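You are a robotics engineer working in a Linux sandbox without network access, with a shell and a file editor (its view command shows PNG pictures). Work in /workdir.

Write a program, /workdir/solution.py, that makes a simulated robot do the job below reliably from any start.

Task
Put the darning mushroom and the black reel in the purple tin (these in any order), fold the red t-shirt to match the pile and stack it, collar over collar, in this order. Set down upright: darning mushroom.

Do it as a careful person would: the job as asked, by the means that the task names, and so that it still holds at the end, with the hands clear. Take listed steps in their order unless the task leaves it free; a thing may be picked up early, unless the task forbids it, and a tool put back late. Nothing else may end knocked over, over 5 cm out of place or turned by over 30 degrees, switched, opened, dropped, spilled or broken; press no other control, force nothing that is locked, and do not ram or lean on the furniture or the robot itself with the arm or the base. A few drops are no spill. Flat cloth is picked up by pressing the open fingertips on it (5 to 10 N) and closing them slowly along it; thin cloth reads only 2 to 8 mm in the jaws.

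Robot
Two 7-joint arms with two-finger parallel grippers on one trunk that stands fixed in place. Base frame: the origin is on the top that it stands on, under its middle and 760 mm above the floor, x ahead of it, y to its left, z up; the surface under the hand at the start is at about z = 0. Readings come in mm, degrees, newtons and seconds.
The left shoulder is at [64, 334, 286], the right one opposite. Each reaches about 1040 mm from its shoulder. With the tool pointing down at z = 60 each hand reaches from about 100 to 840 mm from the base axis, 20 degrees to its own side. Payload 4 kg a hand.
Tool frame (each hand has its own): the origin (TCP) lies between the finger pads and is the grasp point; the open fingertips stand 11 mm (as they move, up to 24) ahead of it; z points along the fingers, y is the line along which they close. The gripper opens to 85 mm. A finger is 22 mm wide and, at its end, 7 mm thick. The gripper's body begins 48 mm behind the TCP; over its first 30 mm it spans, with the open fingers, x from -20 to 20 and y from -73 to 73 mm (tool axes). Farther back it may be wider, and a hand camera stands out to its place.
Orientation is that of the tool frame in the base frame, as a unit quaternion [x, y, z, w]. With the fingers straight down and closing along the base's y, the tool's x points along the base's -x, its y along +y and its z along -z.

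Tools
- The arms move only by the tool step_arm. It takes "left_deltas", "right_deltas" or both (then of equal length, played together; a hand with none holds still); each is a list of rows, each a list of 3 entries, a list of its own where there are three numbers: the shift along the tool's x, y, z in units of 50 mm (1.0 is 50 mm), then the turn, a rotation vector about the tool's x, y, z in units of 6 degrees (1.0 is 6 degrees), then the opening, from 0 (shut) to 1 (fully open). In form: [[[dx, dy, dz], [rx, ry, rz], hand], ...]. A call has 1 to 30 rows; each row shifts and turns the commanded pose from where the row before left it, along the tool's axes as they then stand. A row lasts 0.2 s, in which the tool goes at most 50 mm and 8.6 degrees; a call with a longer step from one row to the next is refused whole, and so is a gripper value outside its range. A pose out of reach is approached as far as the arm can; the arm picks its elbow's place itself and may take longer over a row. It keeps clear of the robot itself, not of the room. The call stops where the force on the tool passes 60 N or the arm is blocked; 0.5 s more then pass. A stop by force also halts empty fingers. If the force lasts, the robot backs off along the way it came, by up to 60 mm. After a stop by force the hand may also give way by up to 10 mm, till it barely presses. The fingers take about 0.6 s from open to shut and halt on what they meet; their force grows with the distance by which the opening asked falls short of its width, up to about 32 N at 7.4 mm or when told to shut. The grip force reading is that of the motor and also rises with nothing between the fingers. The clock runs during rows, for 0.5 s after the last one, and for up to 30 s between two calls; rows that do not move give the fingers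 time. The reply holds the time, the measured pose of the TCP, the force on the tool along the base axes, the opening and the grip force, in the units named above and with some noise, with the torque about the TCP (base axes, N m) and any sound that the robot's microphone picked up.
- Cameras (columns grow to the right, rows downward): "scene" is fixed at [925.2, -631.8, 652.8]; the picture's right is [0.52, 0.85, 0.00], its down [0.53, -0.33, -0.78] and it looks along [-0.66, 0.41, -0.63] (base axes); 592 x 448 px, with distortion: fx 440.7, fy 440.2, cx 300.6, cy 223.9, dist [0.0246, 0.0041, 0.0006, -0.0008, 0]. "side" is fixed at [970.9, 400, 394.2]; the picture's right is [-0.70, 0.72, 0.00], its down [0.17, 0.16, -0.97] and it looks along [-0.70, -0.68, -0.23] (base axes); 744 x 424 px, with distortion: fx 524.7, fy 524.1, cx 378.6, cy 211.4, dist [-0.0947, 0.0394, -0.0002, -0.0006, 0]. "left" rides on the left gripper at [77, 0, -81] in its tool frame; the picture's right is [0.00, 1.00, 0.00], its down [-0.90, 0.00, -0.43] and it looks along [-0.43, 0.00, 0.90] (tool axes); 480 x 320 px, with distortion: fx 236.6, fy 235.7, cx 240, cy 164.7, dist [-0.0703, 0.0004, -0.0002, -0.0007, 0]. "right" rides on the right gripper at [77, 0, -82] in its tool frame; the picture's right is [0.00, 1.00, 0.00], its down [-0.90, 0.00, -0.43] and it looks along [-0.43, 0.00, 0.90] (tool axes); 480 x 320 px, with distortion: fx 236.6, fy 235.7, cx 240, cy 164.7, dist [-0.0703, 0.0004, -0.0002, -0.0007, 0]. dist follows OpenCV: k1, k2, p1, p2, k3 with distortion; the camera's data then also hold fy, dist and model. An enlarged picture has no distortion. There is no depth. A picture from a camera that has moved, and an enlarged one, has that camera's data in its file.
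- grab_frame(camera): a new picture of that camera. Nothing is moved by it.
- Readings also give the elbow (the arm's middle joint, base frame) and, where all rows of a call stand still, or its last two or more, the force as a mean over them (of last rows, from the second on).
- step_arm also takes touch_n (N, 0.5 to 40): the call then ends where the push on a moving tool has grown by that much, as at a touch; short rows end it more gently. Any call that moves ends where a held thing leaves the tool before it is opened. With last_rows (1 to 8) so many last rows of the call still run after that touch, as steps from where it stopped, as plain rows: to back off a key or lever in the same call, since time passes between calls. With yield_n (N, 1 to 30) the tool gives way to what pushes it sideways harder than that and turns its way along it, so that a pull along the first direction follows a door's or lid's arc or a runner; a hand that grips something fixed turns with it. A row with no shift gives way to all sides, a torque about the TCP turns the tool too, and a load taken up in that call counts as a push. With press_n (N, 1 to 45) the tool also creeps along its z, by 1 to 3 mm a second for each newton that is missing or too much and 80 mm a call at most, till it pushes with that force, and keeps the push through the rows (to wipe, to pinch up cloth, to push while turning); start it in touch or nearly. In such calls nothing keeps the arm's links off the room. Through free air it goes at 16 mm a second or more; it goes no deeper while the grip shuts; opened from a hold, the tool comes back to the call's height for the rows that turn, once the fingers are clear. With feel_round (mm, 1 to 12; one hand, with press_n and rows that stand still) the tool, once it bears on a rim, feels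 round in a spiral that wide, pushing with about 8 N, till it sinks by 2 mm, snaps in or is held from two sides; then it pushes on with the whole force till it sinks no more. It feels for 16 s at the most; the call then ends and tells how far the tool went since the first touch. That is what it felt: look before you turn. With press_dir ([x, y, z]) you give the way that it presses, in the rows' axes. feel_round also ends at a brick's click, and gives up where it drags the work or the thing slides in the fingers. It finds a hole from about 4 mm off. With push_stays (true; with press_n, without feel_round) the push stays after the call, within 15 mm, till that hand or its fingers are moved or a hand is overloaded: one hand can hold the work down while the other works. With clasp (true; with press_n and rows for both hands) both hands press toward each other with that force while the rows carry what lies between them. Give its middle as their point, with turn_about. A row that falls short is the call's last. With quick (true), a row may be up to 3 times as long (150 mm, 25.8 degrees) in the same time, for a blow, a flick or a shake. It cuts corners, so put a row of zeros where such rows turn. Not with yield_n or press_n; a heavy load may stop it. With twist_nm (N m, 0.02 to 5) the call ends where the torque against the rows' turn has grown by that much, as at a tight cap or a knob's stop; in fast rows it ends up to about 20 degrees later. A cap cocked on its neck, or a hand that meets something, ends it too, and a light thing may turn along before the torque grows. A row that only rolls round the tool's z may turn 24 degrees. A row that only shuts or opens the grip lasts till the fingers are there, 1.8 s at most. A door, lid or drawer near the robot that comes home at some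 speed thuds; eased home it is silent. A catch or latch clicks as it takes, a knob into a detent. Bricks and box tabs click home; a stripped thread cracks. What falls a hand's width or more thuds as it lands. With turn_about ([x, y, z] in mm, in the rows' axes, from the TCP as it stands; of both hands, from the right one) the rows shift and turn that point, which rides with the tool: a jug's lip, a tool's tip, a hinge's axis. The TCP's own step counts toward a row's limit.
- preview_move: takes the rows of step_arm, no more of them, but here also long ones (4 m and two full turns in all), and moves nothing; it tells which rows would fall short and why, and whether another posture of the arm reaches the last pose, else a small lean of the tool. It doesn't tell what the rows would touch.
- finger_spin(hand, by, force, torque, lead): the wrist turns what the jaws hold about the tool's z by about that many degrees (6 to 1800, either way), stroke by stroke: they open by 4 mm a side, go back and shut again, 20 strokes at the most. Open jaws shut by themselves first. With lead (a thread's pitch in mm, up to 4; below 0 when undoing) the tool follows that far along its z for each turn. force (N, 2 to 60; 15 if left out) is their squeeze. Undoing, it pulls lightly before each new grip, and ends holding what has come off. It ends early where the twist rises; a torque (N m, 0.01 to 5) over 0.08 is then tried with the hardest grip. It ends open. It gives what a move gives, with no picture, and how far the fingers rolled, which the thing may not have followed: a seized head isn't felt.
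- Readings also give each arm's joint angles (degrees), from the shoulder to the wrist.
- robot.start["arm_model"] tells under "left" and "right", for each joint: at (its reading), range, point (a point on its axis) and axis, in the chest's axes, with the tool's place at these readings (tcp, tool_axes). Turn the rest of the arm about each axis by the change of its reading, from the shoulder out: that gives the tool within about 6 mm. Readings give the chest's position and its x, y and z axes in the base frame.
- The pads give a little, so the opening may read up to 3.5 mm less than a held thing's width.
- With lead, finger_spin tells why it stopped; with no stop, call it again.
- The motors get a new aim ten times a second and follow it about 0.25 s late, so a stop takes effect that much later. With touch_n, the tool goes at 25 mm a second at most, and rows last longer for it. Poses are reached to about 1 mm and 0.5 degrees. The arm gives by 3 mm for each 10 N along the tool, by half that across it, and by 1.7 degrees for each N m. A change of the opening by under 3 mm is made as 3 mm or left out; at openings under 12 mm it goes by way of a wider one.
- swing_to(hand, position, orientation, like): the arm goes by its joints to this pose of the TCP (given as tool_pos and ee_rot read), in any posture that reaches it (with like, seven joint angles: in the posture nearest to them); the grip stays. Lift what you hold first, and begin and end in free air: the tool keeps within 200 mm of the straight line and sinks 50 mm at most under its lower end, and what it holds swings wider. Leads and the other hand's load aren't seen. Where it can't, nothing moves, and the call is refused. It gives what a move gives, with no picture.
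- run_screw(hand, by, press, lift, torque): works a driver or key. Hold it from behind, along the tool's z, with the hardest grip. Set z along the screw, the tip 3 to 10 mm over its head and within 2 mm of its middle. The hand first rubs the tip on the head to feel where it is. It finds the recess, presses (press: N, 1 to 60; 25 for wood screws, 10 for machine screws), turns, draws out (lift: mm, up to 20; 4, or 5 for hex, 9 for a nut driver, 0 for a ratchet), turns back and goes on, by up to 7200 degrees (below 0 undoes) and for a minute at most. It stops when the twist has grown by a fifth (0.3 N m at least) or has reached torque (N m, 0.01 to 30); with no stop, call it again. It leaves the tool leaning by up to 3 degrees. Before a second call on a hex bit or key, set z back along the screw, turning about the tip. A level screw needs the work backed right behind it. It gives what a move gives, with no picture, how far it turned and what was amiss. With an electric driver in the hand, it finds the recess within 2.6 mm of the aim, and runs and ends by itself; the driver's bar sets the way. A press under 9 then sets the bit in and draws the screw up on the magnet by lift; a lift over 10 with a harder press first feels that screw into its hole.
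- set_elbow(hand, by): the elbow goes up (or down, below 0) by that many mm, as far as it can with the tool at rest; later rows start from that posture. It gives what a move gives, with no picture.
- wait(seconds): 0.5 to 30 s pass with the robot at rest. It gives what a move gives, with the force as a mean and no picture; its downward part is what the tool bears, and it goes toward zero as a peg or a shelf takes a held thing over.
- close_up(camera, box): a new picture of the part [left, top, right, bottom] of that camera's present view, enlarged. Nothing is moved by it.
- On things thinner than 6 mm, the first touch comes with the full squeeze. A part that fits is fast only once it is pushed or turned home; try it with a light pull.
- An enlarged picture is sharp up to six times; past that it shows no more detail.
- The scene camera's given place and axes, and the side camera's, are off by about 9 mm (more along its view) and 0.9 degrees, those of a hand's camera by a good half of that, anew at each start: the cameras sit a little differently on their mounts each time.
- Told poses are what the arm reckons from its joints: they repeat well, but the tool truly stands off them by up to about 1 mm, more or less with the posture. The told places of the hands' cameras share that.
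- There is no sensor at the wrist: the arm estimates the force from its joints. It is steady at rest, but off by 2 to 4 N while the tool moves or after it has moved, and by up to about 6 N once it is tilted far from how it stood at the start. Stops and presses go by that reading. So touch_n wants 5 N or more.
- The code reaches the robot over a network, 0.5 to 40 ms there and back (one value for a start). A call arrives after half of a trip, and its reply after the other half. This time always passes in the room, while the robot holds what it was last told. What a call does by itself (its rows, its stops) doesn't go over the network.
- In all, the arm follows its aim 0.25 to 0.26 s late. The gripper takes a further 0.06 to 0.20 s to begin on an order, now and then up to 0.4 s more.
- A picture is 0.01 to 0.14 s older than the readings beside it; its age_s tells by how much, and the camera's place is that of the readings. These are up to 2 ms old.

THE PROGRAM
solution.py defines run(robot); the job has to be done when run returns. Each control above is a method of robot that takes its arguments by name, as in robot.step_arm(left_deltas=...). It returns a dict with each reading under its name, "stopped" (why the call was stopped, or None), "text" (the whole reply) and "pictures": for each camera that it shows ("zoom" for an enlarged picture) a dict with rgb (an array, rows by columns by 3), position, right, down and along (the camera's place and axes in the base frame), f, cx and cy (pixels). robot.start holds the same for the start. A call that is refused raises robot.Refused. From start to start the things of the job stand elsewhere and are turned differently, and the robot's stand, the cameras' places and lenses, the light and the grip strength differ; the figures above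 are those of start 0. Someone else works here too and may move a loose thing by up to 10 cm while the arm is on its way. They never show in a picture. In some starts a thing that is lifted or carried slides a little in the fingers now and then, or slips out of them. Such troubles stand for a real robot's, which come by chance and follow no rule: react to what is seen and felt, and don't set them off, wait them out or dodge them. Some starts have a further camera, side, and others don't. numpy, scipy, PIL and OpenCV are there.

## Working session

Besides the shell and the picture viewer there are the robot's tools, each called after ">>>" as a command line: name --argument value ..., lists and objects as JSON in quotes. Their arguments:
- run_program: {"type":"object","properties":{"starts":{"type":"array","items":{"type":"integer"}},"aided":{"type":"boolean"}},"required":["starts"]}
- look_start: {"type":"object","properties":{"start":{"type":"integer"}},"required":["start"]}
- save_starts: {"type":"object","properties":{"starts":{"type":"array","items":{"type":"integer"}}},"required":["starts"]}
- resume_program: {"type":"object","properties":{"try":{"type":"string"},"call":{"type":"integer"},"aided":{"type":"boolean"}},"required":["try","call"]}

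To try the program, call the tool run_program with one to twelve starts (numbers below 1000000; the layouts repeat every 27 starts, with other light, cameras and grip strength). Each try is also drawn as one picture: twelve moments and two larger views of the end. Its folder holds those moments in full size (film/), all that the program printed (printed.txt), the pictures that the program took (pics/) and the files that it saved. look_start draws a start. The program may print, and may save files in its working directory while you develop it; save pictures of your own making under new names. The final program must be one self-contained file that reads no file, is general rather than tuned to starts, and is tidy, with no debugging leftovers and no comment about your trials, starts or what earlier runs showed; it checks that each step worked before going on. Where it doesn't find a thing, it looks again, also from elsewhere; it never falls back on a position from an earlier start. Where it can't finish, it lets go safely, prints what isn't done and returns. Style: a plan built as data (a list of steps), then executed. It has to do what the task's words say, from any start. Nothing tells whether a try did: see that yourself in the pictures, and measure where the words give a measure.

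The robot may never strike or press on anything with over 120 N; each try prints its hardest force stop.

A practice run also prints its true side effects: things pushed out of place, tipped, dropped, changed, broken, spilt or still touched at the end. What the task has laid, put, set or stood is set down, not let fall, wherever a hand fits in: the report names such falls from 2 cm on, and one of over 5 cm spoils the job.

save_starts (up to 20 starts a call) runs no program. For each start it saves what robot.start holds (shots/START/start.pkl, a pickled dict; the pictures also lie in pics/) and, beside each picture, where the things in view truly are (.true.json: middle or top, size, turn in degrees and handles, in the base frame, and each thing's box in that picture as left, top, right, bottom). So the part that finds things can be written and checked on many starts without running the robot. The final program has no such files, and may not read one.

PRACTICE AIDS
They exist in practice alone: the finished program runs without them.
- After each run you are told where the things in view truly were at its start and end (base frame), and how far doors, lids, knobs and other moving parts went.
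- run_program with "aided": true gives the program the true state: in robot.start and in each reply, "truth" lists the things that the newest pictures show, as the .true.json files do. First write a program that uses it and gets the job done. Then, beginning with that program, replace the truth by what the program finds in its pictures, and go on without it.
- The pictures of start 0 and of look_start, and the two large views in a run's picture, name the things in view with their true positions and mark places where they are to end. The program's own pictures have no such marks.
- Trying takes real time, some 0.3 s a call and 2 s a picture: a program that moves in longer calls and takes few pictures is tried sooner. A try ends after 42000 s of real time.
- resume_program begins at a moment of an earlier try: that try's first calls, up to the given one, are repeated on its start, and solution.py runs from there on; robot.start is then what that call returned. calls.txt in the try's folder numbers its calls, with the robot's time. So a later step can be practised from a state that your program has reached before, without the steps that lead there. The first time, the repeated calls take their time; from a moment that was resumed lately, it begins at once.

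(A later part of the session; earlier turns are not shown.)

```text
spread the shirt face down: the cloth is not where it was seen
spread the shirt face down: the cloth is not where it was seen
spread the shirt face down: the cloth is not where it was seen
spread the shirt face down: the cloth is not where it was seen
spread the shirt face down: the cloth is not where it was seen
not done: spread the shirt face down; fold in the shirt's left side; fold in the shirt's right side; fold the shirt's upper half down; stack the shirt on the pile

start 1100: the program ran to its end; ended at 1012 s after 653 calls; force stops 0; side effects: child tee is still touched; picture: runs/027_start1100/film.png
truly, at the start (base frame, mm): darning mushroom middle [199.0, -119.0, 41.0], turned 135.0 degrees; purple tin top [311.0, -191.0, 13.0], turned 135.0 degrees; black reel middle [221.0, -47.0, 29.0], turned 135.0 degrees; red t-shirt middle [683.0, -362.0, 32.0], its own corners (two of the hem, then the upper outer ends) [[736.0, -303.0, 1.0], [691.0, -360.0, 1.0], [579.0, -328.0, 1.0], [776.0, -378.0, 1.0]], the middle of its top edge [608.0, -406.0, 5.0], 20% lying open; bottle cap middle [351.0, -717.0, 185.0], turned 147.0 degrees; folded yellow t-shirt middle [450.0, -16.0, 40.0], turned 139.0 degrees; folded teal t-shirt middle [444.0, -13.0, 19.0], turned 136.0 degrees; water bottle middle [351.0, -717.0, 94.0], turned 147.0 degrees; crumpled tissue middle [320.0, -629.0, 8.0], its own corners [[343.0, -640.0, 0.0], [324.0, -607.0, 0.0], [301.0, -620.0, 0.0], [315.0, -656.0, 0.0]], 56% lying open; white pile board middle [447.0, -12.0, 5.0], turned 138.0 degrees; purple tin middle [311.0, -191.0, 27.0], turned 135.0 degrees; bead loop middle [456.0, -751.0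, 5.0], turned to 0.0 degrees (shut -35.0, open 35.0); small work board middle [272.0, -152.0, 5.0], turned 135.0 degrees; door key middle [491.0, -755.0, 7.0], turned to 0.0 degrees (shut -35.0, open 35.0); blue door tag middle [511.0, -753.0, 4.0], turned to -0.0 degrees (shut -35.0, open 35.0); tub lid middle [339.0, -834.0, 115.0], turned 139.0 degrees
truly, at the end (base frame, mm): darning mushroom middle [331.0, -215.0, 45.0], turned 135.0 degrees; black reel middle [286.0, -165.0, 33.0], turned 139.0 degrees; red t-shirt middle [629.0, -395.0, 6.0], its own corners (two of the hem, then the upper outer ends) [[524.0, -630.0, 8.0], [437.0, -499.0, 15.0], [688.0, -291.0, 22.0], [780.0, -447.0, 0.0]], the middle of its top edge [767.0, -246.0, 2.0], 69% lying open; blue shorts middle [1041.0, -573.0, 31.0], its own corners (two of the hem, then the upper outer ends) [[1087.0, -549.0, 1.0], [976.0, -497.0, 1.0], [981.0, -561.0, 1.0], [1014.0, -590.0, 1.0]], the middle of its top edge [996.0, -660.0, 5.0], 26% lying open; folded yellow t-shirt middle [450.0, -16.0, 40.0], turned 139.0 degrees; blue door tag middle [511.0, -753.0, 4.0], turned to -0.0 degrees (shut -35.0, open 35.0); cellar key middle [506.0, -761.0, 1.0], turned to 0.0 degrees (shut -35.0, open 35.0); door key middle [491.0, -755.0, 7.0], turned to 0.0 degrees (shut -35.0, open 35.0); folded teal t-shirt middle [444.0, -13.0, 19.0], turned 136.0 degrees; black door tag middle [505.0, -784.0, 2.0], turned to -0.0 degrees (shut -35.0, open 35.0); white pile board middle [447.0, -12.0, 5.0], turned 138.0 degrees; bead loop middle [456.0, -751.0, 5.0], turned to 0.0 degrees (shut -35.0, open 35.0)
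truly, parts that move: bead loop turns from -35 (shut) to 35 (open) degrees: 0 at the start, 0 to 0 on the way, 0 at the end; door key turns from -35 (shut) to 35 (open) degrees: 0 at the start, 0 to 0 on the way, 0 at the end; blue door tag turns from -35 (shut) to 35 (open) degrees: -0 at the start, -0 to -0 on the way, -0 at the end; black door tag turns from -35 (shut) to 35 (open) degrees: -0 at the start, -0 to -0 on the way, -0 at the end; key fob turns from -35 (shut) to 35 (open) degrees: -0 at the start, -0 to -0 on the way, -0 at the end; cellar key turns from -35 (shut) to 35 (open) degrees: 0 at the start, 0 to 0 on the way, 0 at the end
stand the black reel in the tin: the black reel is not in the fingers
fold the shirt's upper half down: the folded shirt is not of the pile's size
    arms.move(hovering(steep, steep, 2), hovering(steep, steep, -3.5), rows=2)
    ~~~~~~~~~^^^^^^^^^^^^^^^^^^^^^^^^^^^^^^^^^^^^^^^^^^^^^^^^^^^^^^^^^^^^^^^^^
  File "solution.py", line 477, in move
    self.reply = self.robot.step_arm(**self.deltas(part), **options)
                 ~~~~~~~~~~~~~~~~~~~^^^^^^^^^^^^^^^^^^^^^^^^^^^^^^^^
  File "solution.py", line 2165, in step_arm
    if time.time() - DEV["t0"] > DEV.get("limit", 14000): raise RuntimeError("dev time limit")
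                                                          ^^^^^^^^^^^^^^^^^^^^^^^^^^^^^^^^^^^^
RuntimeError: dev time limit

start 1082: the program ran to its end; ended at 1017 s after 608 calls; force stops 0; side effects: child tee is still touched; picture: runs/027_start1082/film.png
truly, at the start (base frame, mm): darning mushroom middle [157.0, 375.0, 41.0], turned 90.0 degrees; purple tin top [185.0, 245.0, 13.0], turned 90.0 degrees; black reel middle [223.0, 410.0, 29.0], turned 90.0 degrees; red t-shirt middle [327.0, -139.0, 32.0], its own corners (two of the hem, then the upper outer ends) [[406.0, -134.0, 1.0], [334.0, -143.0, 1.0], [278.0, -41.0, 1.0], [382.0, -216.0, 1.0]], the middle of its top edge [243.0, -117.0, 5.0], 20% lying open; folded yellow t-shirt middle [405.0, 260.0, 40.0], turned 91.0 degrees; folded teal t-shirt middle [406.0, 269.0, 19.0], turned 89.0 degrees; white pile board middle [406.0, 265.0, 5.0], turned 90.0 degrees; purple tin middle [185.0, 245.0, 27.0], turned 90.0 degrees; wrist strap middle [224.0, 630.0, 2.0]; small work board middle [185.0, 300.0, 5.0], turned 90.0 degrees; charging cable plug middle [175.0, 648.0, 3.0], turned 126.0 degrees; power bank middle [139.0, 715.0, 12.0], turned 80.0 degrees
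truly, at the end (base frame, mm): darning mushroom middle [191.0, 212.0, 45.0], turned 92.0 degrees; purple tin top [185.0, 245.0, 13.0], turned 90.0 degrees; black reel middle [184.0, 275.0, 33.0], turned 91.0 degrees; red t-shirt middle [405.0, -160.0, 8.0], its own corners (two of the hem, then the upper outer ends) [[290.0, -208.0, 9.0], [498.0, -398.0, 7.0], [226.0, -278.0, 1.0], [511.0, 84.0, 12.0]], the middle of its top edge [304.0, -34.0, 2.0], 62% lying open; folded yellow t-shirt middle [409.0, 257.0, 40.0], turned 94.0 degrees; folded teal t-shirt middle [406.0, 269.0, 19.0], turned 89.0 degrees; white pile board middle [406.0, 265.0, 5.0], turned 90.0 degrees; blue door tag middle [-71.0, -294.0, 4.0], turned to -0.0 degrees (shut -35.0, open 35.0); blue shorts middle [431.0, -541.0, 31.0], its own corners (two of the hem, then the upper outer ends) [[480.0, -557.0, 1.0], [438.0, -441.0, 1.0], [397.0, -490.0, 1.0], [400.0, -534.0, 1.0]], the middle of its top edge [338.0, -571.0, 5.0], 26% lying open; door key middle [-87.0, -281.0, 7.0], turned to 0.0 degrees (shut -35.0, open 35.0); black door tag middle [-97.0, -311.0, 2.0], turned to -0.0 degrees (shut -35.0, open 35.0); bead loop middle [-108.0, -254.0, 5.0], turned to 0.0 degrees (shut -35.0, open 35.0); bunch of keys middle [-117.0, -294.0, 4.0], turned 90.0 degrees; purple tin middle [185.0, 245.0, 27.0], turned 90.0 degrees; small work board middle [185.0, 300.0, 5.0], turned 90.0 degrees; key fob middle [-159.0, -304.0, 7.0], turned to -0.0 degrees (shut -35.0, open 35.0)
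truly, parts that move: door key turns from -35 (shut) to 35 (open) degrees: 0 at the start, 0 to 0 on the way, 0 at the end; bead loop turns from -35 (shut) to 35 (open) degrees: 0 at the start, 0 to 0 on the way, 0 at the end; blue door tag turns from -35 (shut) to 35 (open) degrees: -0 at the start, -0 to -0 on the way, -0 at the end; black door tag turns from -35 (shut) to 35 (open) degrees: -0 at the start, -0 to -0 on the way, -0 at the end; key fob turns from -35 (shut) to 35 (open) degrees: -0 at the start, -0 to -0 on the way, -0 at the end; remote plus key slides from 0 (shut) to 2 (open) mm: -0 at the start, -0 to -0 on the way, -0 at the end; remote minus key slides from 0 (shut) to 2 (open) mm: -0 at the start, -0 to -0 on the way, -0 at the end; cellar key turns from -35 (shut) to 35 (open) degrees: 0 at the start, 0 to 0 on the way, 0 at the end
stack the shirt on the pile: the folded shirt is not of the pile's size
    arms.move(hovering(steep, steep, 2), hovering(steep, steep, -3.5), rows=2)
    ~~~~~~~~~^^^^^^^^^^^^^^^^^^^^^^^^^^^^^^^^^^^^^^^^^^^^^^^^^^^^^^^^^^^^^^^^^
  File "solution.py", line 477, in move
    self.reply = self.robot.step_arm(**self.deltas(part), **options)
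                 ~~~~~~~~~~~~~~~~~~~^^^^^^^^^^^^^^^^^^^^^^^^^^^^^^^^
  File "solution.py", line 2165, in step_arm
    if time.time() - DEV["t0"] > DEV.get("limit", 14000): raise RuntimeError("dev time limit")
                                                          ^^^^^^^^^^^^^^^^^^^^^^^^^^^^^^^^^^^^
RuntimeError: dev time limit

start 1085: the program ran to its end; ended at 1026 s after 615 calls; force stops 0; side effects: child tee is still touched; picture: runs/027_start1085/film.png
truly, at the start (base frame, mm): darning mushroom middle [157.0, 375.0, 41.0], turned 90.0 degrees; purple tin top [185.0, 245.0, 13.0], turned 90.0 degrees; black reel middle [223.0, 410.0, 29.0], turned 90.0 degrees; red t-shirt middle [333.0, -121.0, 32.0], its own corners (two of the hem, then the upper outer ends) [[254.0, -125.0, 1.0], [326.0, -116.0, 1.0], [382.0, -219.0, 1.0], [278.0, -44.0, 1.0]], the middle of its top edge [417.0, -143.0, 5.0], 20% lying open; folded yellow t-shirt middle [404.0, 280.0, 40.0], turned 91.0 degrees; folded teal t-shirt middle [405.0, 289.0, 19.0], turned 89.0 degrees; white pile board middle [405.0, 285.0, 5.0], turned 90.0 degrees; purple tin middle [185.0, 245.0, 27.0], turned 90.0 degrees; wrist strap middle [224.0, 630.0, 2.0]; small work board middle [185.0, 300.0, 5.0], turned 90.0 degrees
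truly, at the end (base frame, mm): darning mushroom middle [188.0, 212.0, 45.0], turned 90.0 degrees; purple tin top [185.0, 245.0, 13.0], turned 90.0 degrees; black reel middle [187.0, 276.0, 33.0], turned 104.0 degrees; red t-shirt middle [394.0, -145.0, 7.0], its own corners (two of the hem, then the upper outer ends) [[192.0, -269.0, 4.0], [271.0, 15.0, 2.0], [447.0, 80.0, 4.0], [492.0, -363.0, 1.0]], the middle of its top edge [349.0, -161.0, 9.0], 64% lying open; blue shorts middle [431.0, -541.0, 31.0], its own corners (two of the hem, then the upper outer ends) [[480.0, -557.0, 1.0], [438.0, -441.0, 1.0], [397.0, -490.0, 1.0], [400.0, -534.0, 1.0]], the middle of its top edge [338.0, -571.0, 5.0], 26% lying open; blue door tag middle [-71.0, -294.0, 4.0], turned to -0.0 degrees (shut -35.0, open 35.0); door key middle [-87.0, -281.0, 7.0], turned to 0.0 degrees (shut -35.0, open 35.0); black door tag middle [-97.0, -311.0, 2.0], turned to -0.0 degrees (shut -35.0, open 35.0); bead loop middle [-108.0, -254.0, 5.0], turned to 0.0 degrees (shut -35.0, open 35.0); bunch of keys middle [-117.0, -294.0, 4.0], turned 90.0 degrees; key fob middle [-159.0, -304.0, 7.0], turned to -0.0 degrees (shut -35.0, open 35.0); crumpled tissue middle [-118.0, -71.0, 8.0], its own corners [[-110.0, -95.0, 0.0], [-100.0, -59.0, 0.0], [-125.0, -51.0, 0.0], [-141.0, -87.0, 0.0]], 56% lying open; water bottle middle [-159.0, -155.0, 94.0], turned 102.0 degrees; bottle cap middle [-159.0, -155.0, 185.0], turned 102.0 degrees
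truly, parts that move: blue door tag turns from -35 (shut) to 35 (open) degrees: -0 at the start, -0 to -0 on the way, -0 at the end; door key turns from -35 (shut) to 35 (open) degrees: 0 at the start, 0 to 0 on the way, 0 at the end; black door tag turns from -35 (shut) to 35 (open) degrees: -0 at the start, -0 to -0 on the way, -0 at the end; bead loop turns from -35 (shut) to 35 (open) degrees: 0 at the start, 0 to 0 on the way, 0 at the end; key fob turns from -35 (shut) to 35 (open) degrees: -0 at the start, -0 to -0 on the way, -0 at the end; cellar key turns from -35 (shut) to 35 (open) degrees: 0 at the start, 0 to 0 on the way, 0 at the end; remote plus key slides from 0 (shut) to 2 (open) mm: -0 at the start, -0 to -0 on the way, -0 at the end
stack the shirt on the pile: the cloth does not come into the fingers
stack the shirt on the pile: the folded shirt is not of the pile's size
^^
  File "solution.py", line 454, in come_down
    self.move({hand: poses[hand]}, step=5, touch_n=10)
    ~~~~~~~~~^^^^^^^^^^^^^^^^^^^^^^^^^^^^^^^^^^^^^^^^^
  File "solution.py", line 477, in move
    self.reply = self.robot.step_arm(**self.deltas(part), **options)
                 ~~~~~~~~~~~~~~~~~~~^^^^^^^^^^^^^^^^^^^^^^^^^^^^^^^^
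  File "solution.py", line 2165, in step_arm
    if time.time() - DEV["t0"] > DEV.get("limit", 14000): raise RuntimeError("dev time limit")
                                                          ^^^^^^^^^^^^^^^^^^^^^^^^^^^^^^^^^^^^
RuntimeError: dev time limit

start 1087: the program ran to its end; ended at 1002 s after 642 calls; force stops 0; side effects: child tee is still touched; picture: runs/027_start1087/film.png
truly, at the start (base frame, mm): darning mushroom middle [157.0, 375.0, 41.0], turned 90.0 degrees; purple tin top [185.0, 245.0, 13.0], turned 90.0 degrees; black reel middle [223.0, 410.0, 29.0], turned 90.0 degrees; red t-shirt middle [333.0, -121.0, 32.0], its own corners (two of the hem, then the upper outer ends) [[254.0, -125.0, 1.0], [326.0, -116.0, 1.0], [382.0, -219.0, 1.0], [278.0, -44.0, 1.0]], the middle of its top edge [417.0, -143.0, 5.0], 20% lying open; folded yellow t-shirt middle [404.0, 280.0, 40.0], turned 91.0 degrees; folded teal t-shirt middle [405.0, 288.0, 19.0], turned 89.0 degrees; white pile board middle [405.0, 285.0, 5.0], turned 90.0 degrees; wrist strap middle [224.0, 630.0, 2.0]; small work board middle [185.0, 300.0, 5.0], turned 90.0 degrees; purple tin middle [185.0, 245.0, 27.0], turned 90.0 degrees; charging cable plug middle [175.0, 648.0, 3.0], turned 126.0 degrees
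truly, at the end (base frame, mm): darning mushroom middle [189.0, 214.0, 45.0], turned 91.0 degrees; purple tin top [185.0, 245.0, 13.0], turned 90.0 degrees; black reel middle [185.0, 276.0, 33.0], turned 105.0 degrees; red t-shirt middle [322.0, -164.0, 14.0], its own corners (two of the hem, then the upper outer ends) [[355.0, -233.0, 15.0], [308.0, -245.0, 24.0], [361.0, -190.0, 15.0], [313.0, -215.0, 5.0]], the middle of its top edge [329.0, -249.0, 42.0], 24% lying open; blue shorts middle [431.0, -541.0, 31.0], its own corners (two of the hem, then the upper outer ends) [[480.0, -557.0, 1.0], [438.0, -442.0, 1.0], [397.0, -490.0, 1.0], [400.0, -535.0, 1.0]], the middle of its top edge [338.0, -571.0, 5.0], 26% lying open; blue door tag middle [-71.0, -294.0, 4.0], turned to -0.0 degrees (shut -35.0, open 35.0); door key middle [-87.0, -281.0, 7.0], turned to 0.0 degrees (shut -35.0, open 35.0); black door tag middle [-97.0, -311.0, 2.0], turned to -0.0 degrees (shut -35.0, open 35.0); bead loop middle [-108.0, -254.0, 5.0], turned to 0.0 degrees (shut -35.0, open 35.0); bunch of keys middle [-117.0, -294.0, 4.0], turned 90.0 degrees; crumpled tissue middle [-118.0, -71.0, 8.0], its own corners [[-110.0, -95.0, 0.0], [-100.0, -59.0, 0.0], [-125.0, -51.0, 0.0], [-141.0, -87.0, 0.0]], 56% lying open; key fob middle [-159.0, -304.0, 7.0], turned to -0.0 degrees (shut -35.0, open 35.0)
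truly, parts that move: blue door tag turns from -35 (shut) to 35 (open) degrees: -0 at the start, -0 to -0 on the way, -0 at the end; door key turns from -35 (shut) to 35 (open) degrees: 0 at the start, 0 to 0 on the way, 0 at the end; black door tag turns from -35 (shut) to 35 (open) degrees: -0 at the start, -0 to -0 on the way, -0 at the end; bead loop turns from -35 (shut) to 35 (open) degrees: 0 at the start, 0 to 0 on the way, 0 at the end; key fob turns from -35 (shut) to 35 (open) degrees: -0 at the start, -0 to -0 on the way, -0 at the end; cellar key turns from -35 (shut) to 35 (open) degrees: 0 at the start, 0 to 0 on the way, 0 at the end
stack the shirt on the pile: the folded shirt is not of the pile's size
py", line 448, in carry
    self.move(*self.planner.ease(self.pose, waypoints), step=step)
    ~~~~~~~~~^^^^^^^^^^^^^^^^^^^^^^^^^^^^^^^^^^^^^^^^^^^^^^^^^^^^^
  File "solution.py", line 477, in move
    self.reply = self.robot.step_arm(**self.deltas(part), **options)
                 ~~~~~~~~~~~~~~~~~~~^^^^^^^^^^^^^^^^^^^^^^^^^^^^^^^^
  File "solution.py", line 2165, in step_arm
    if time.time() - DEV["t0"] > DEV.get("limit", 14000): raise RuntimeError("dev time limit")
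                                                          ^^^^^^^^^^^^^^^^^^^^^^^^^^^^^^^^^^^^
RuntimeError: dev time limit

start 1096: the program ran to its end; ended at 599 s after 372 calls; force stops 0; side effects: none; picture: runs/027_start1096/film.png
truly, at the start (base frame, mm): darning mushroom middle [157.0, 375.0, 41.0], turned 90.0 degrees; purple tin top [185.0, 245.0, 13.0], turned 90.0 degrees; black reel middle [223.0, 410.0, 29.0], turned 90.0 degrees; red t-shirt middle [330.0, -117.0, 35.0], its own corners (two of the hem, then the upper outer ends) [[337.0, -73.0, 1.0], [357.0, -123.0, 2.0], [340.0, -232.0, 1.0], [272.0, -77.0, 1.0]], the middle of its top edge [330.0, -146.0, 57.0], 18% lying open; folded yellow t-shirt middle [404.0, 280.0, 40.0], turned 91.0 degrees; folded teal t-shirt middle [405.0, 289.0, 19.0], turned 89.0 degrees; white pile board middle [405.0, 285.0, 5.0], turned 90.0 degrees; purple tin middle [185.0, 245.0, 27.0], turned 90.0 degrees; wrist strap middle [224.0, 630.0, 2.0]; small work board middle [185.0, 300.0, 5.0], turned 90.0 degrees
truly, at the end (base frame, mm): darning mushroom middle [187.0, 210.0, 45.0], turned 91.0 degrees; purple tin top [185.0, 245.0, 13.0], turned 90.0 degrees; black reel middle [187.0, 276.0, 33.0], turned 104.0 degrees; red t-shirt middle [414.0, 268.0, 64.0], its own corners (two of the hem, then the upper outer ends) [[356.0, 256.0, 58.0], [360.0, 287.0, 57.0], [380.0, 239.0, 75.0], [404.0, 242.0, 56.0]], the middle of its top edge [304.0, 278.0, 58.0], 29% lying open; folded yellow t-shirt middle [404.0, 280.0, 40.0], turned 91.0 degrees; folded teal t-shirt middle [405.0, 289.0, 19.0], turned 89.0 degrees; white pile board middle [405.0, 285.0, 5.0], turned 90.0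 degrees; purple tin middle [185.0, 245.0, 27.0], turned 90.0 degrees; small work board middle [185.0, 300.0, 5.0], turned 90.0 degrees
truly, parts that move: door key turns from -35 (shut) to 35 (open) degrees: 0 at the start, 0 to 0 on the way, 0 at the end; bead loop turns from -35 (shut) to 35 (open) degrees: 0 at the start, 0 to 0 on the way, 0 at the end; blue door tag turns from -35 (shut) to 35 (open) degrees: -0 at the start, -0 to -0 on the way, -0 at the end; black door tag turns from -35 (shut) to 35 (open) degrees: -0 at the start, -0 to -0 on the way, -0 at the end; key fob turns from -35 (shut) to 35 (open) degrees: -0 at the start, -0 to -0 on the way, -0 at the end; cellar key turns from -35 (shut) to 35 (open) degrees: 0 at the start, 0 to 0 on the way, 0 at the end; remote minus key slides from 0 (shut) to 2 (open) mm: -0 at the start, -0 to -0 on the way, -0 at the end; remote plus key slides from 0 (shut) to 2 (open) mm: -0 at the start, -0 to -0 on the way, -0 at the end
all steps are done

start 1091: the program ran to its end; ended at 955 s after 619 calls; force stops 0; side effects: child tee is still touched; picture: runs/027_start1091/film.png
truly, at the start (base frame, mm): darning mushroom middle [153.0, 176.0, 41.0], turned 88.0 degrees; purple tin top [177.0, 45.0, 13.0], turned 88.0 degrees; black reel middle [221.0, 209.0, 29.0], turned 88.0 degrees; red t-shirt middle [331.0, -343.0, 35.0], its own corners (two of the hem, then the upper outer ends) [[323.0, -387.0, 1.0], [303.0, -337.0, 2.0], [321.0, -227.0, 1.0], [388.0, -382.0, 1.0]], the middle of its top edge [331.0, -313.0, 56.0], 18% lying open; folded yellow t-shirt middle [410.0, 73.0, 40.0], turned 93.0 degrees; folded teal t-shirt middle [409.0, 80.0, 19.0], turned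 90.0 degrees; white pile board middle [411.0, 78.0, 5.0], turned 92.0 degrees; purple tin middle [177.0, 45.0, 27.0], turned 88.0 degrees; small work board middle [179.0, 100.0, 5.0], turned 88.0 degrees
truly, at the end (base frame, mm): darning mushroom middle [179.0, 12.0, 45.0], turned 88.0 degrees; purple tin top [177.0, 45.0, 13.0], turned 88.0 degrees; black reel middle [176.0, 77.0, 33.0], turned 89.0 degrees; red t-shirt middle [378.0, -306.0, 8.0], its own corners (two of the hem, then the upper outer ends) [[161.0, -349.0, 7.0], [168.0, -248.0, 12.0], [465.0, -348.0, 20.0], [492.0, -307.0, 13.0]], the middle of its top edge [559.0, -323.0, 2.0], 52% lying open; folded yellow t-shirt middle [410.0, 73.0, 40.0], turned 93.0 degrees; white pile board middle [411.0, 78.0, 5.0], turned 92.0 degrees; folded teal t-shirt middle [409.0, 80.0, 19.0], turned 90.0 degrees; blue shorts middle [431.0, -741.0, 31.0], its own corners (two of the hem, then the upper outer ends) [[481.0, -757.0, 1.0], [438.0, -641.0, 1.0], [397.0, -690.0, 1.0], [400.0, -734.0, 1.0]], the middle of its top edge [338.0, -771.0, 5.0], 26% lying open
truly, parts that move: bead loop turns from -35 (shut) to 35 (open) degrees: 0 at the start, 0 to 0 on the way, 0 at the end; black door tag turns from -35 (shut) to 35 (open) degrees: -0 at the start, -0 to -0 on the way, -0 at the end; blue door tag turns from -35 (shut) to 35 (open) degrees: -0 at the start, -0 to -0 on the way, -0 at the end; door key turns from -35 (shut) to 35 (open) degrees: 0 at the start, 0 to 0 on the way, 0 at the end; key fob turns from -35 (shut) to 35 (open) degrees: -0 at the start, -0 to -0 on the way, -0 at the end; cellar key turns from -35 (shut) to 35 (open) degrees: 0 at the start, 0 to 0 on the way, 0 at the end
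fold in the shirt's left side: a hand did not reach its pose
fold the shirt's upper half down: the folded shirt is not of the pile's size
fold in the shirt's right side: a hand did not reach its pose
fold the shirt's upper half down: stopped in row 14 (left hand): the arm was blocked (hand on something outside); the commanded pose is now the measured one
    arms.move(hovering(steep, steep, 2), hovering(steep, steep, -3.5), rows=2)
    ~~~~~~~~~^^^^^^^^^^^^^^^^^^^^^^^^^^^^^^^^^^^^^^^^^^^^^^^^^^^^^^^^^^^^^^^^^
  File "solution.py", line 477, in move
    self.reply = self.robot.step_arm(**self.deltas(part), **options)
                 ~~~~~~~~~~~~~~~~~~~^^^^^^^^^^^^^^^^^^^^^^^^^^^^^^^^
  File "solution.py", line 2165, in step_arm
    if time.time() - DEV["t0"] > DEV.get("limit", 14000): raise RuntimeError("dev time limit")
                                                          ^^^^^^^^^^^^^^^^^^^^^^^^^^^^^^^^^^^^
RuntimeError: dev time limit
```

```bash
cd /workdir && cat dev/story.py && python3 dev/story.py 027 2>&1 | cut -c1-900
```

```text
# story.py RUN [starts]: one line per start
import sys,re,glob
for f in sorted(glob.glob(f'/workdir/runs/{sys.argv[1]}_start*/log.txt'),key=lambda r:int(r.split('start')[1].split('/')[0])):
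    s=f.split('start')[1].split('/')[0]
    if len(sys.argv)>2 and s not in sys.argv[2].split(','): continue
    out=[]
    for l in open(f):
        if l.startswith('LOOK'): out.append('|'+str(int(l.split()[1][1:4].strip('_'))))
        elif l.startswith('LIE') and 'None' not in l[:9]: out.append('L'+l[5:7].strip(','))
        elif l.startswith('NECK') and re.search(r'true face -?1',l): v=float(l.split()[2]); t=int(l.split()[-1]); out.append(('F' if v>.06 else 'B')+('' if (v>.06)==(t==-1) else '!'))
        elif l.startswith('VERDICT'): w=l.split(); out.append(('OK' if 'True' in w[1] else 'no')+f"(r{w[3]},e{l.split('end ')[1].split()[0]})")
        elif l.startswith('CHOSE cost'): out.append('c'+str(round(float(l.split()[2])))+('' if 'left' in l and 'right' in l else 's'))
        elif l.startswith('CHOSE None'): pass
        elif l.startswith('NOT READY'): out.append('x')
        elif l.startswith('STEP'): out.append('<'+''.join(l.split()[1:]).replace('fold_','')+'>')
        elif l.startswith('##'): out.append('#'+l.split(': ')[-1].strip()[-22:].replace(' ','_'))
    print(s+':',' '.join(out).replace('| ','|'))
1080: |23 c5s |29 c4 |39 L4 B c15 |50 L2 c22 |63 L0 B no(r1,e30.0) c25 |77 L0 B no(r2,e30.0) c27 |91 L0 B no(r3,e30.0) c29 |103 L0 B no(r4,e30.0) c31 |117 L0 B no(r5,e30.0) c33 |131 L0 B no(r6,e30.0) c35 |145 L0 B no(r7,e30.0) c4 |156 L4 c6 |166 L0 F c4s |173 c8 |183 L4 F! c8 |195 L0 B no(r8,e30.0) c22 |206 L2 c10 |216 L0 B OK(r8,e7.0) <side1> |219 c6
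1082: |26 c4s |34 c2 |44 L4 B c9 |56 L7 F c35 x c0 |67 L4 B c3 |78 L1 c3 |91 L0 B no(r1,e13.1) c14 |105 L0 B OK(r1,e16.5) <side1> |110 c7 |120 <side-1> |124 c3 |134 <halve> |137 c2 |149 <stack> |153 c15 |163 #not_of_the_pile's_size |167 c6s |173 c2 |183 L5 c4 |194 c2 |204 L4 c3s |210 c1 |220 L5 F! c2
1083: |23 c5s |29 c5 |39 L5 B c11 |53 L2 c23 |64 L0 B no(r1,e30.0) c26 |76 L0 B no(r2,e30.0) c29 |89 L0 B no(r3,e30.0) c30 |101 L0 B no(r4,e30.0) c32 #did_not_reach_its_pose |108 L0 B no(r5,e30.0) c8s |117 c6 |127 L0 no(r6,e30.0) c15 |137 L0 B no(r7,e30.0) c4s |144 c4 |154 L4 F c27 |168 L0 B no(r8,e30.0) c10 |179 L0 B OK(r8,e10.1) <side1> |181 c8 |191 <side-1> |193 c1s |200 <halve> |201 c6 |213 <stack> |216 c14 |226 c4
1084: |23 c4s |29 c7 |39 L4 B c29 |50 L1 c5 |63 L0 B OK(r0,e6.1) <side1> |68 c20s |74 c2s |82 <side-1> |85 c1s |92 c0s |98 <halve> |99 #not_of_the_pile's_size |102 c4s |110 c5 |120 L4 B c3 |131 L3 F c15 |143 L1 c6 |156 L0 B OK(r0,e8.4) <side1> |161 c10 |171 c0s |178 <side-1> |179 c1s |186 c0s |194 c0s |200 <halve> |201 c7 |213 <stack> |216 c9 |226 #not_of_the_pile's_size |230 c8s |237 c6
1085: |23 c6s |30 L5 F! c1 |44 L4 B c10 |58 L0 F c11 |69 L8 B c18 |83 L0 F c32 |95 L0 F c12 |106 L0 B no(r1,e15.2) c14 |120 L0 B no(r2,e13.0) c15 |134 L0 B OK(r2,e17.7) <side1> |139 c12 x c2s |145 c3s |152 <side-1> |153 c2 |163 <halve> |164 c2 |176 <stack> |179 c15 #_come_into_the_fingers <stack> |185 c22 |196 #not_of_the_pile's_size |200 c2s |206 c6 |217 L1 c18
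1087: |23 c5s |29 c1 |39 L4 B c10 |51 L7 F c33 |64 L1 c7 |77 L0 B OK(r0,e13.2) <side1> |82 c3 |95 c0s |104 c0s |112 c0s |121 <side-1> |125 c1 |135 <halve> |136 c10 |149 <stack> |152 c19 |163 #not_of_the_pile's_size |166 c6s |172 c4 |182 L8 c12 |193 L0 B OK(r0,e11.4) <side1> |197 c6 |207 <side-1> |208 c0 |218 <halve> |219 c4 |231 <stack> |234 c10
1088: |23 c5s |29 c8 |39 L2 c5 |52 L0 B no(r1,e7.1) c18 |66 L0 B no(r2,e8.0) c20 |80 L0 F c7 |93 L1 c6 |105 L0 B OK(r2,e5.6) <side1> |107 c13 |117 <side-1> |118 c1s |124 c0s |130 <halve> |131 c7 |143 #not_of_the_pile's_size |146 c6s |153 c6 |164 c7 |174 L2 c16 |186 L1 c4 |196 L0 F c25 |207 L0 B no(r3,e30.0) c25 |219 L0 F c24
1091: |23 c5s |29 c1 |39 c2 |49 L1 c2 |62 L0 B OK(r0,e8.4) <side1> |67 c6 #did_not_reach_its_pose <side1> |80 c0s |89 c0s |98 <side-1> |101 c0s |110 c2s |116 <halve> |117 #not_of_the_pile's_size |120 c5s |126 c1 |136 L4 c4 |146 L8 B c10 |160 L0 F c13 |172 L2 c2 |185 L0 B OK(r0,e8.4) <side1> |190 c4 |202 <side-1> |204 c0s |210 c4s #did_not_reach_its_pose <side-1> |217 <halve> |218 c4 #s_now_the_measured_one <halve> |224 c3
1092: |23 c4s |30 c7 |43 L4 B c28 |57 L0 B no(r1,e30.0) c24 |71 L2 c27 |84 L2 c31 |97 L0 B OK(r1,e13.3) <side1> |102 c0s |109 c4s |116 c1s |123 <side-1> |125 c1s |132 c0s |138 <halve> |140 c10 |152 #not_of_the_pile's_size |155 c6s |161 c11 |172 L9 c30 |185 L0 F c6s |192 c11 |202 L5 F c17 |216 L1 c18
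1095: |23 c5s |29 c4 |39 L4 B c4 |50 L1 c6 |63 L0 F c26 |77 L0 F c29 |91 L0 F c8 |102 L9 F c16 |113 L3 c20 |123 L2 c6 |136 L0 B no(r1,e5.2) c13 |150 L1 c7 |163 L0 B no(r2,e7.9) c29 |177 L0 B OK(r2,e9.6) <side1> |182 c11 |192 <side-1> |194 c1s |201 <halve> |202 c4 |214 <stack> |219 c9 |230 #not_of_the_pile's_size |235 c8s #_not_where_it_was_seen |240 c8s #_not_where_it_was_seen |246 c9s #_not_where_it_was_seen |251 c9s #_not_where_it_was_seen |256 c9s #_not_where_it_was_seen |262 c9s #_not_where_it_was_seen |267 c9s #_not_where_it_was_seen |272 c9s #_not_where_it_was_seen #_the_shirt_on_the_pile
1096: |23 c6s |29 c3 |42 L3 c15 |55 L0 F c10 |66 L0 B no(r1,e10.5) c17 |78 L0 F c7 |90 L0 B OK(r1,e11.1) <side1> |95 c7 |105 <side-1> |106 c4 |116 <halve> |117 c2 |129 <stack> |132 c5 |142 ###_all_steps_are_done
1100: #_is_not_in_the_fingers |29 c5s |35 c4 |48 L5 F c6 |62 L1 c6 |75 L0 B OK(r0,e9.0) <side1> |80 c8 |90 <side-1> |92 c1s |99 c0s |105 <halve> |106 c6 |120 #not_of_the_pile's_size |124 c6s |131 c7 |141 c8 |151 c10 |164 L5 F! c5s |171 c8 |181 L4 B c30 |193 L1 c6 |206 L0 B no(r1,e8.8) c17 |220 L1 c6 |233 L0 B OK(r1,e9.4) <side1> |238 c9 |248 <side-1> |251 c1s
```

```bash
cd /workdir; ls; wc -l src/*; cat build.sh; ls runs | tail -30
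```

```text
__pycache__
build.sh
dev
mock
pics
runs
shots
solution.py
src
start0
view
   118 src/a_base.py
   382 src/b_arms.py
   270 src/c_sight.py
   150 src/d_shirt.py
   229 src/e_tin.py
    69 src/f_desk.py
   366 src/g_cloth.py
   285 src/h_spread.py
   198 src/i_fold.py
    76 src/j_job.py
  2143 total
#!/bin/sh
# usage: build.sh [extra dev files]; with no argument builds the plain program
cd /workdir; cat src/*.py "$@" > solution.py
016_start14
016_start17
016_start18
016_start19
016_start21
016_start22
016_start23
016_start9
017_start0
018_start14
019_start13
020_start13
021_start13
022_start13
023_start13
024_start13
025_start13
026_start13
027_start1080
027_start1082
027_start1083
027_start1084
027_start1085
027_start1087
027_start1088
027_start1091
027_start1092
027_start1095
027_start1096
027_start1100
```

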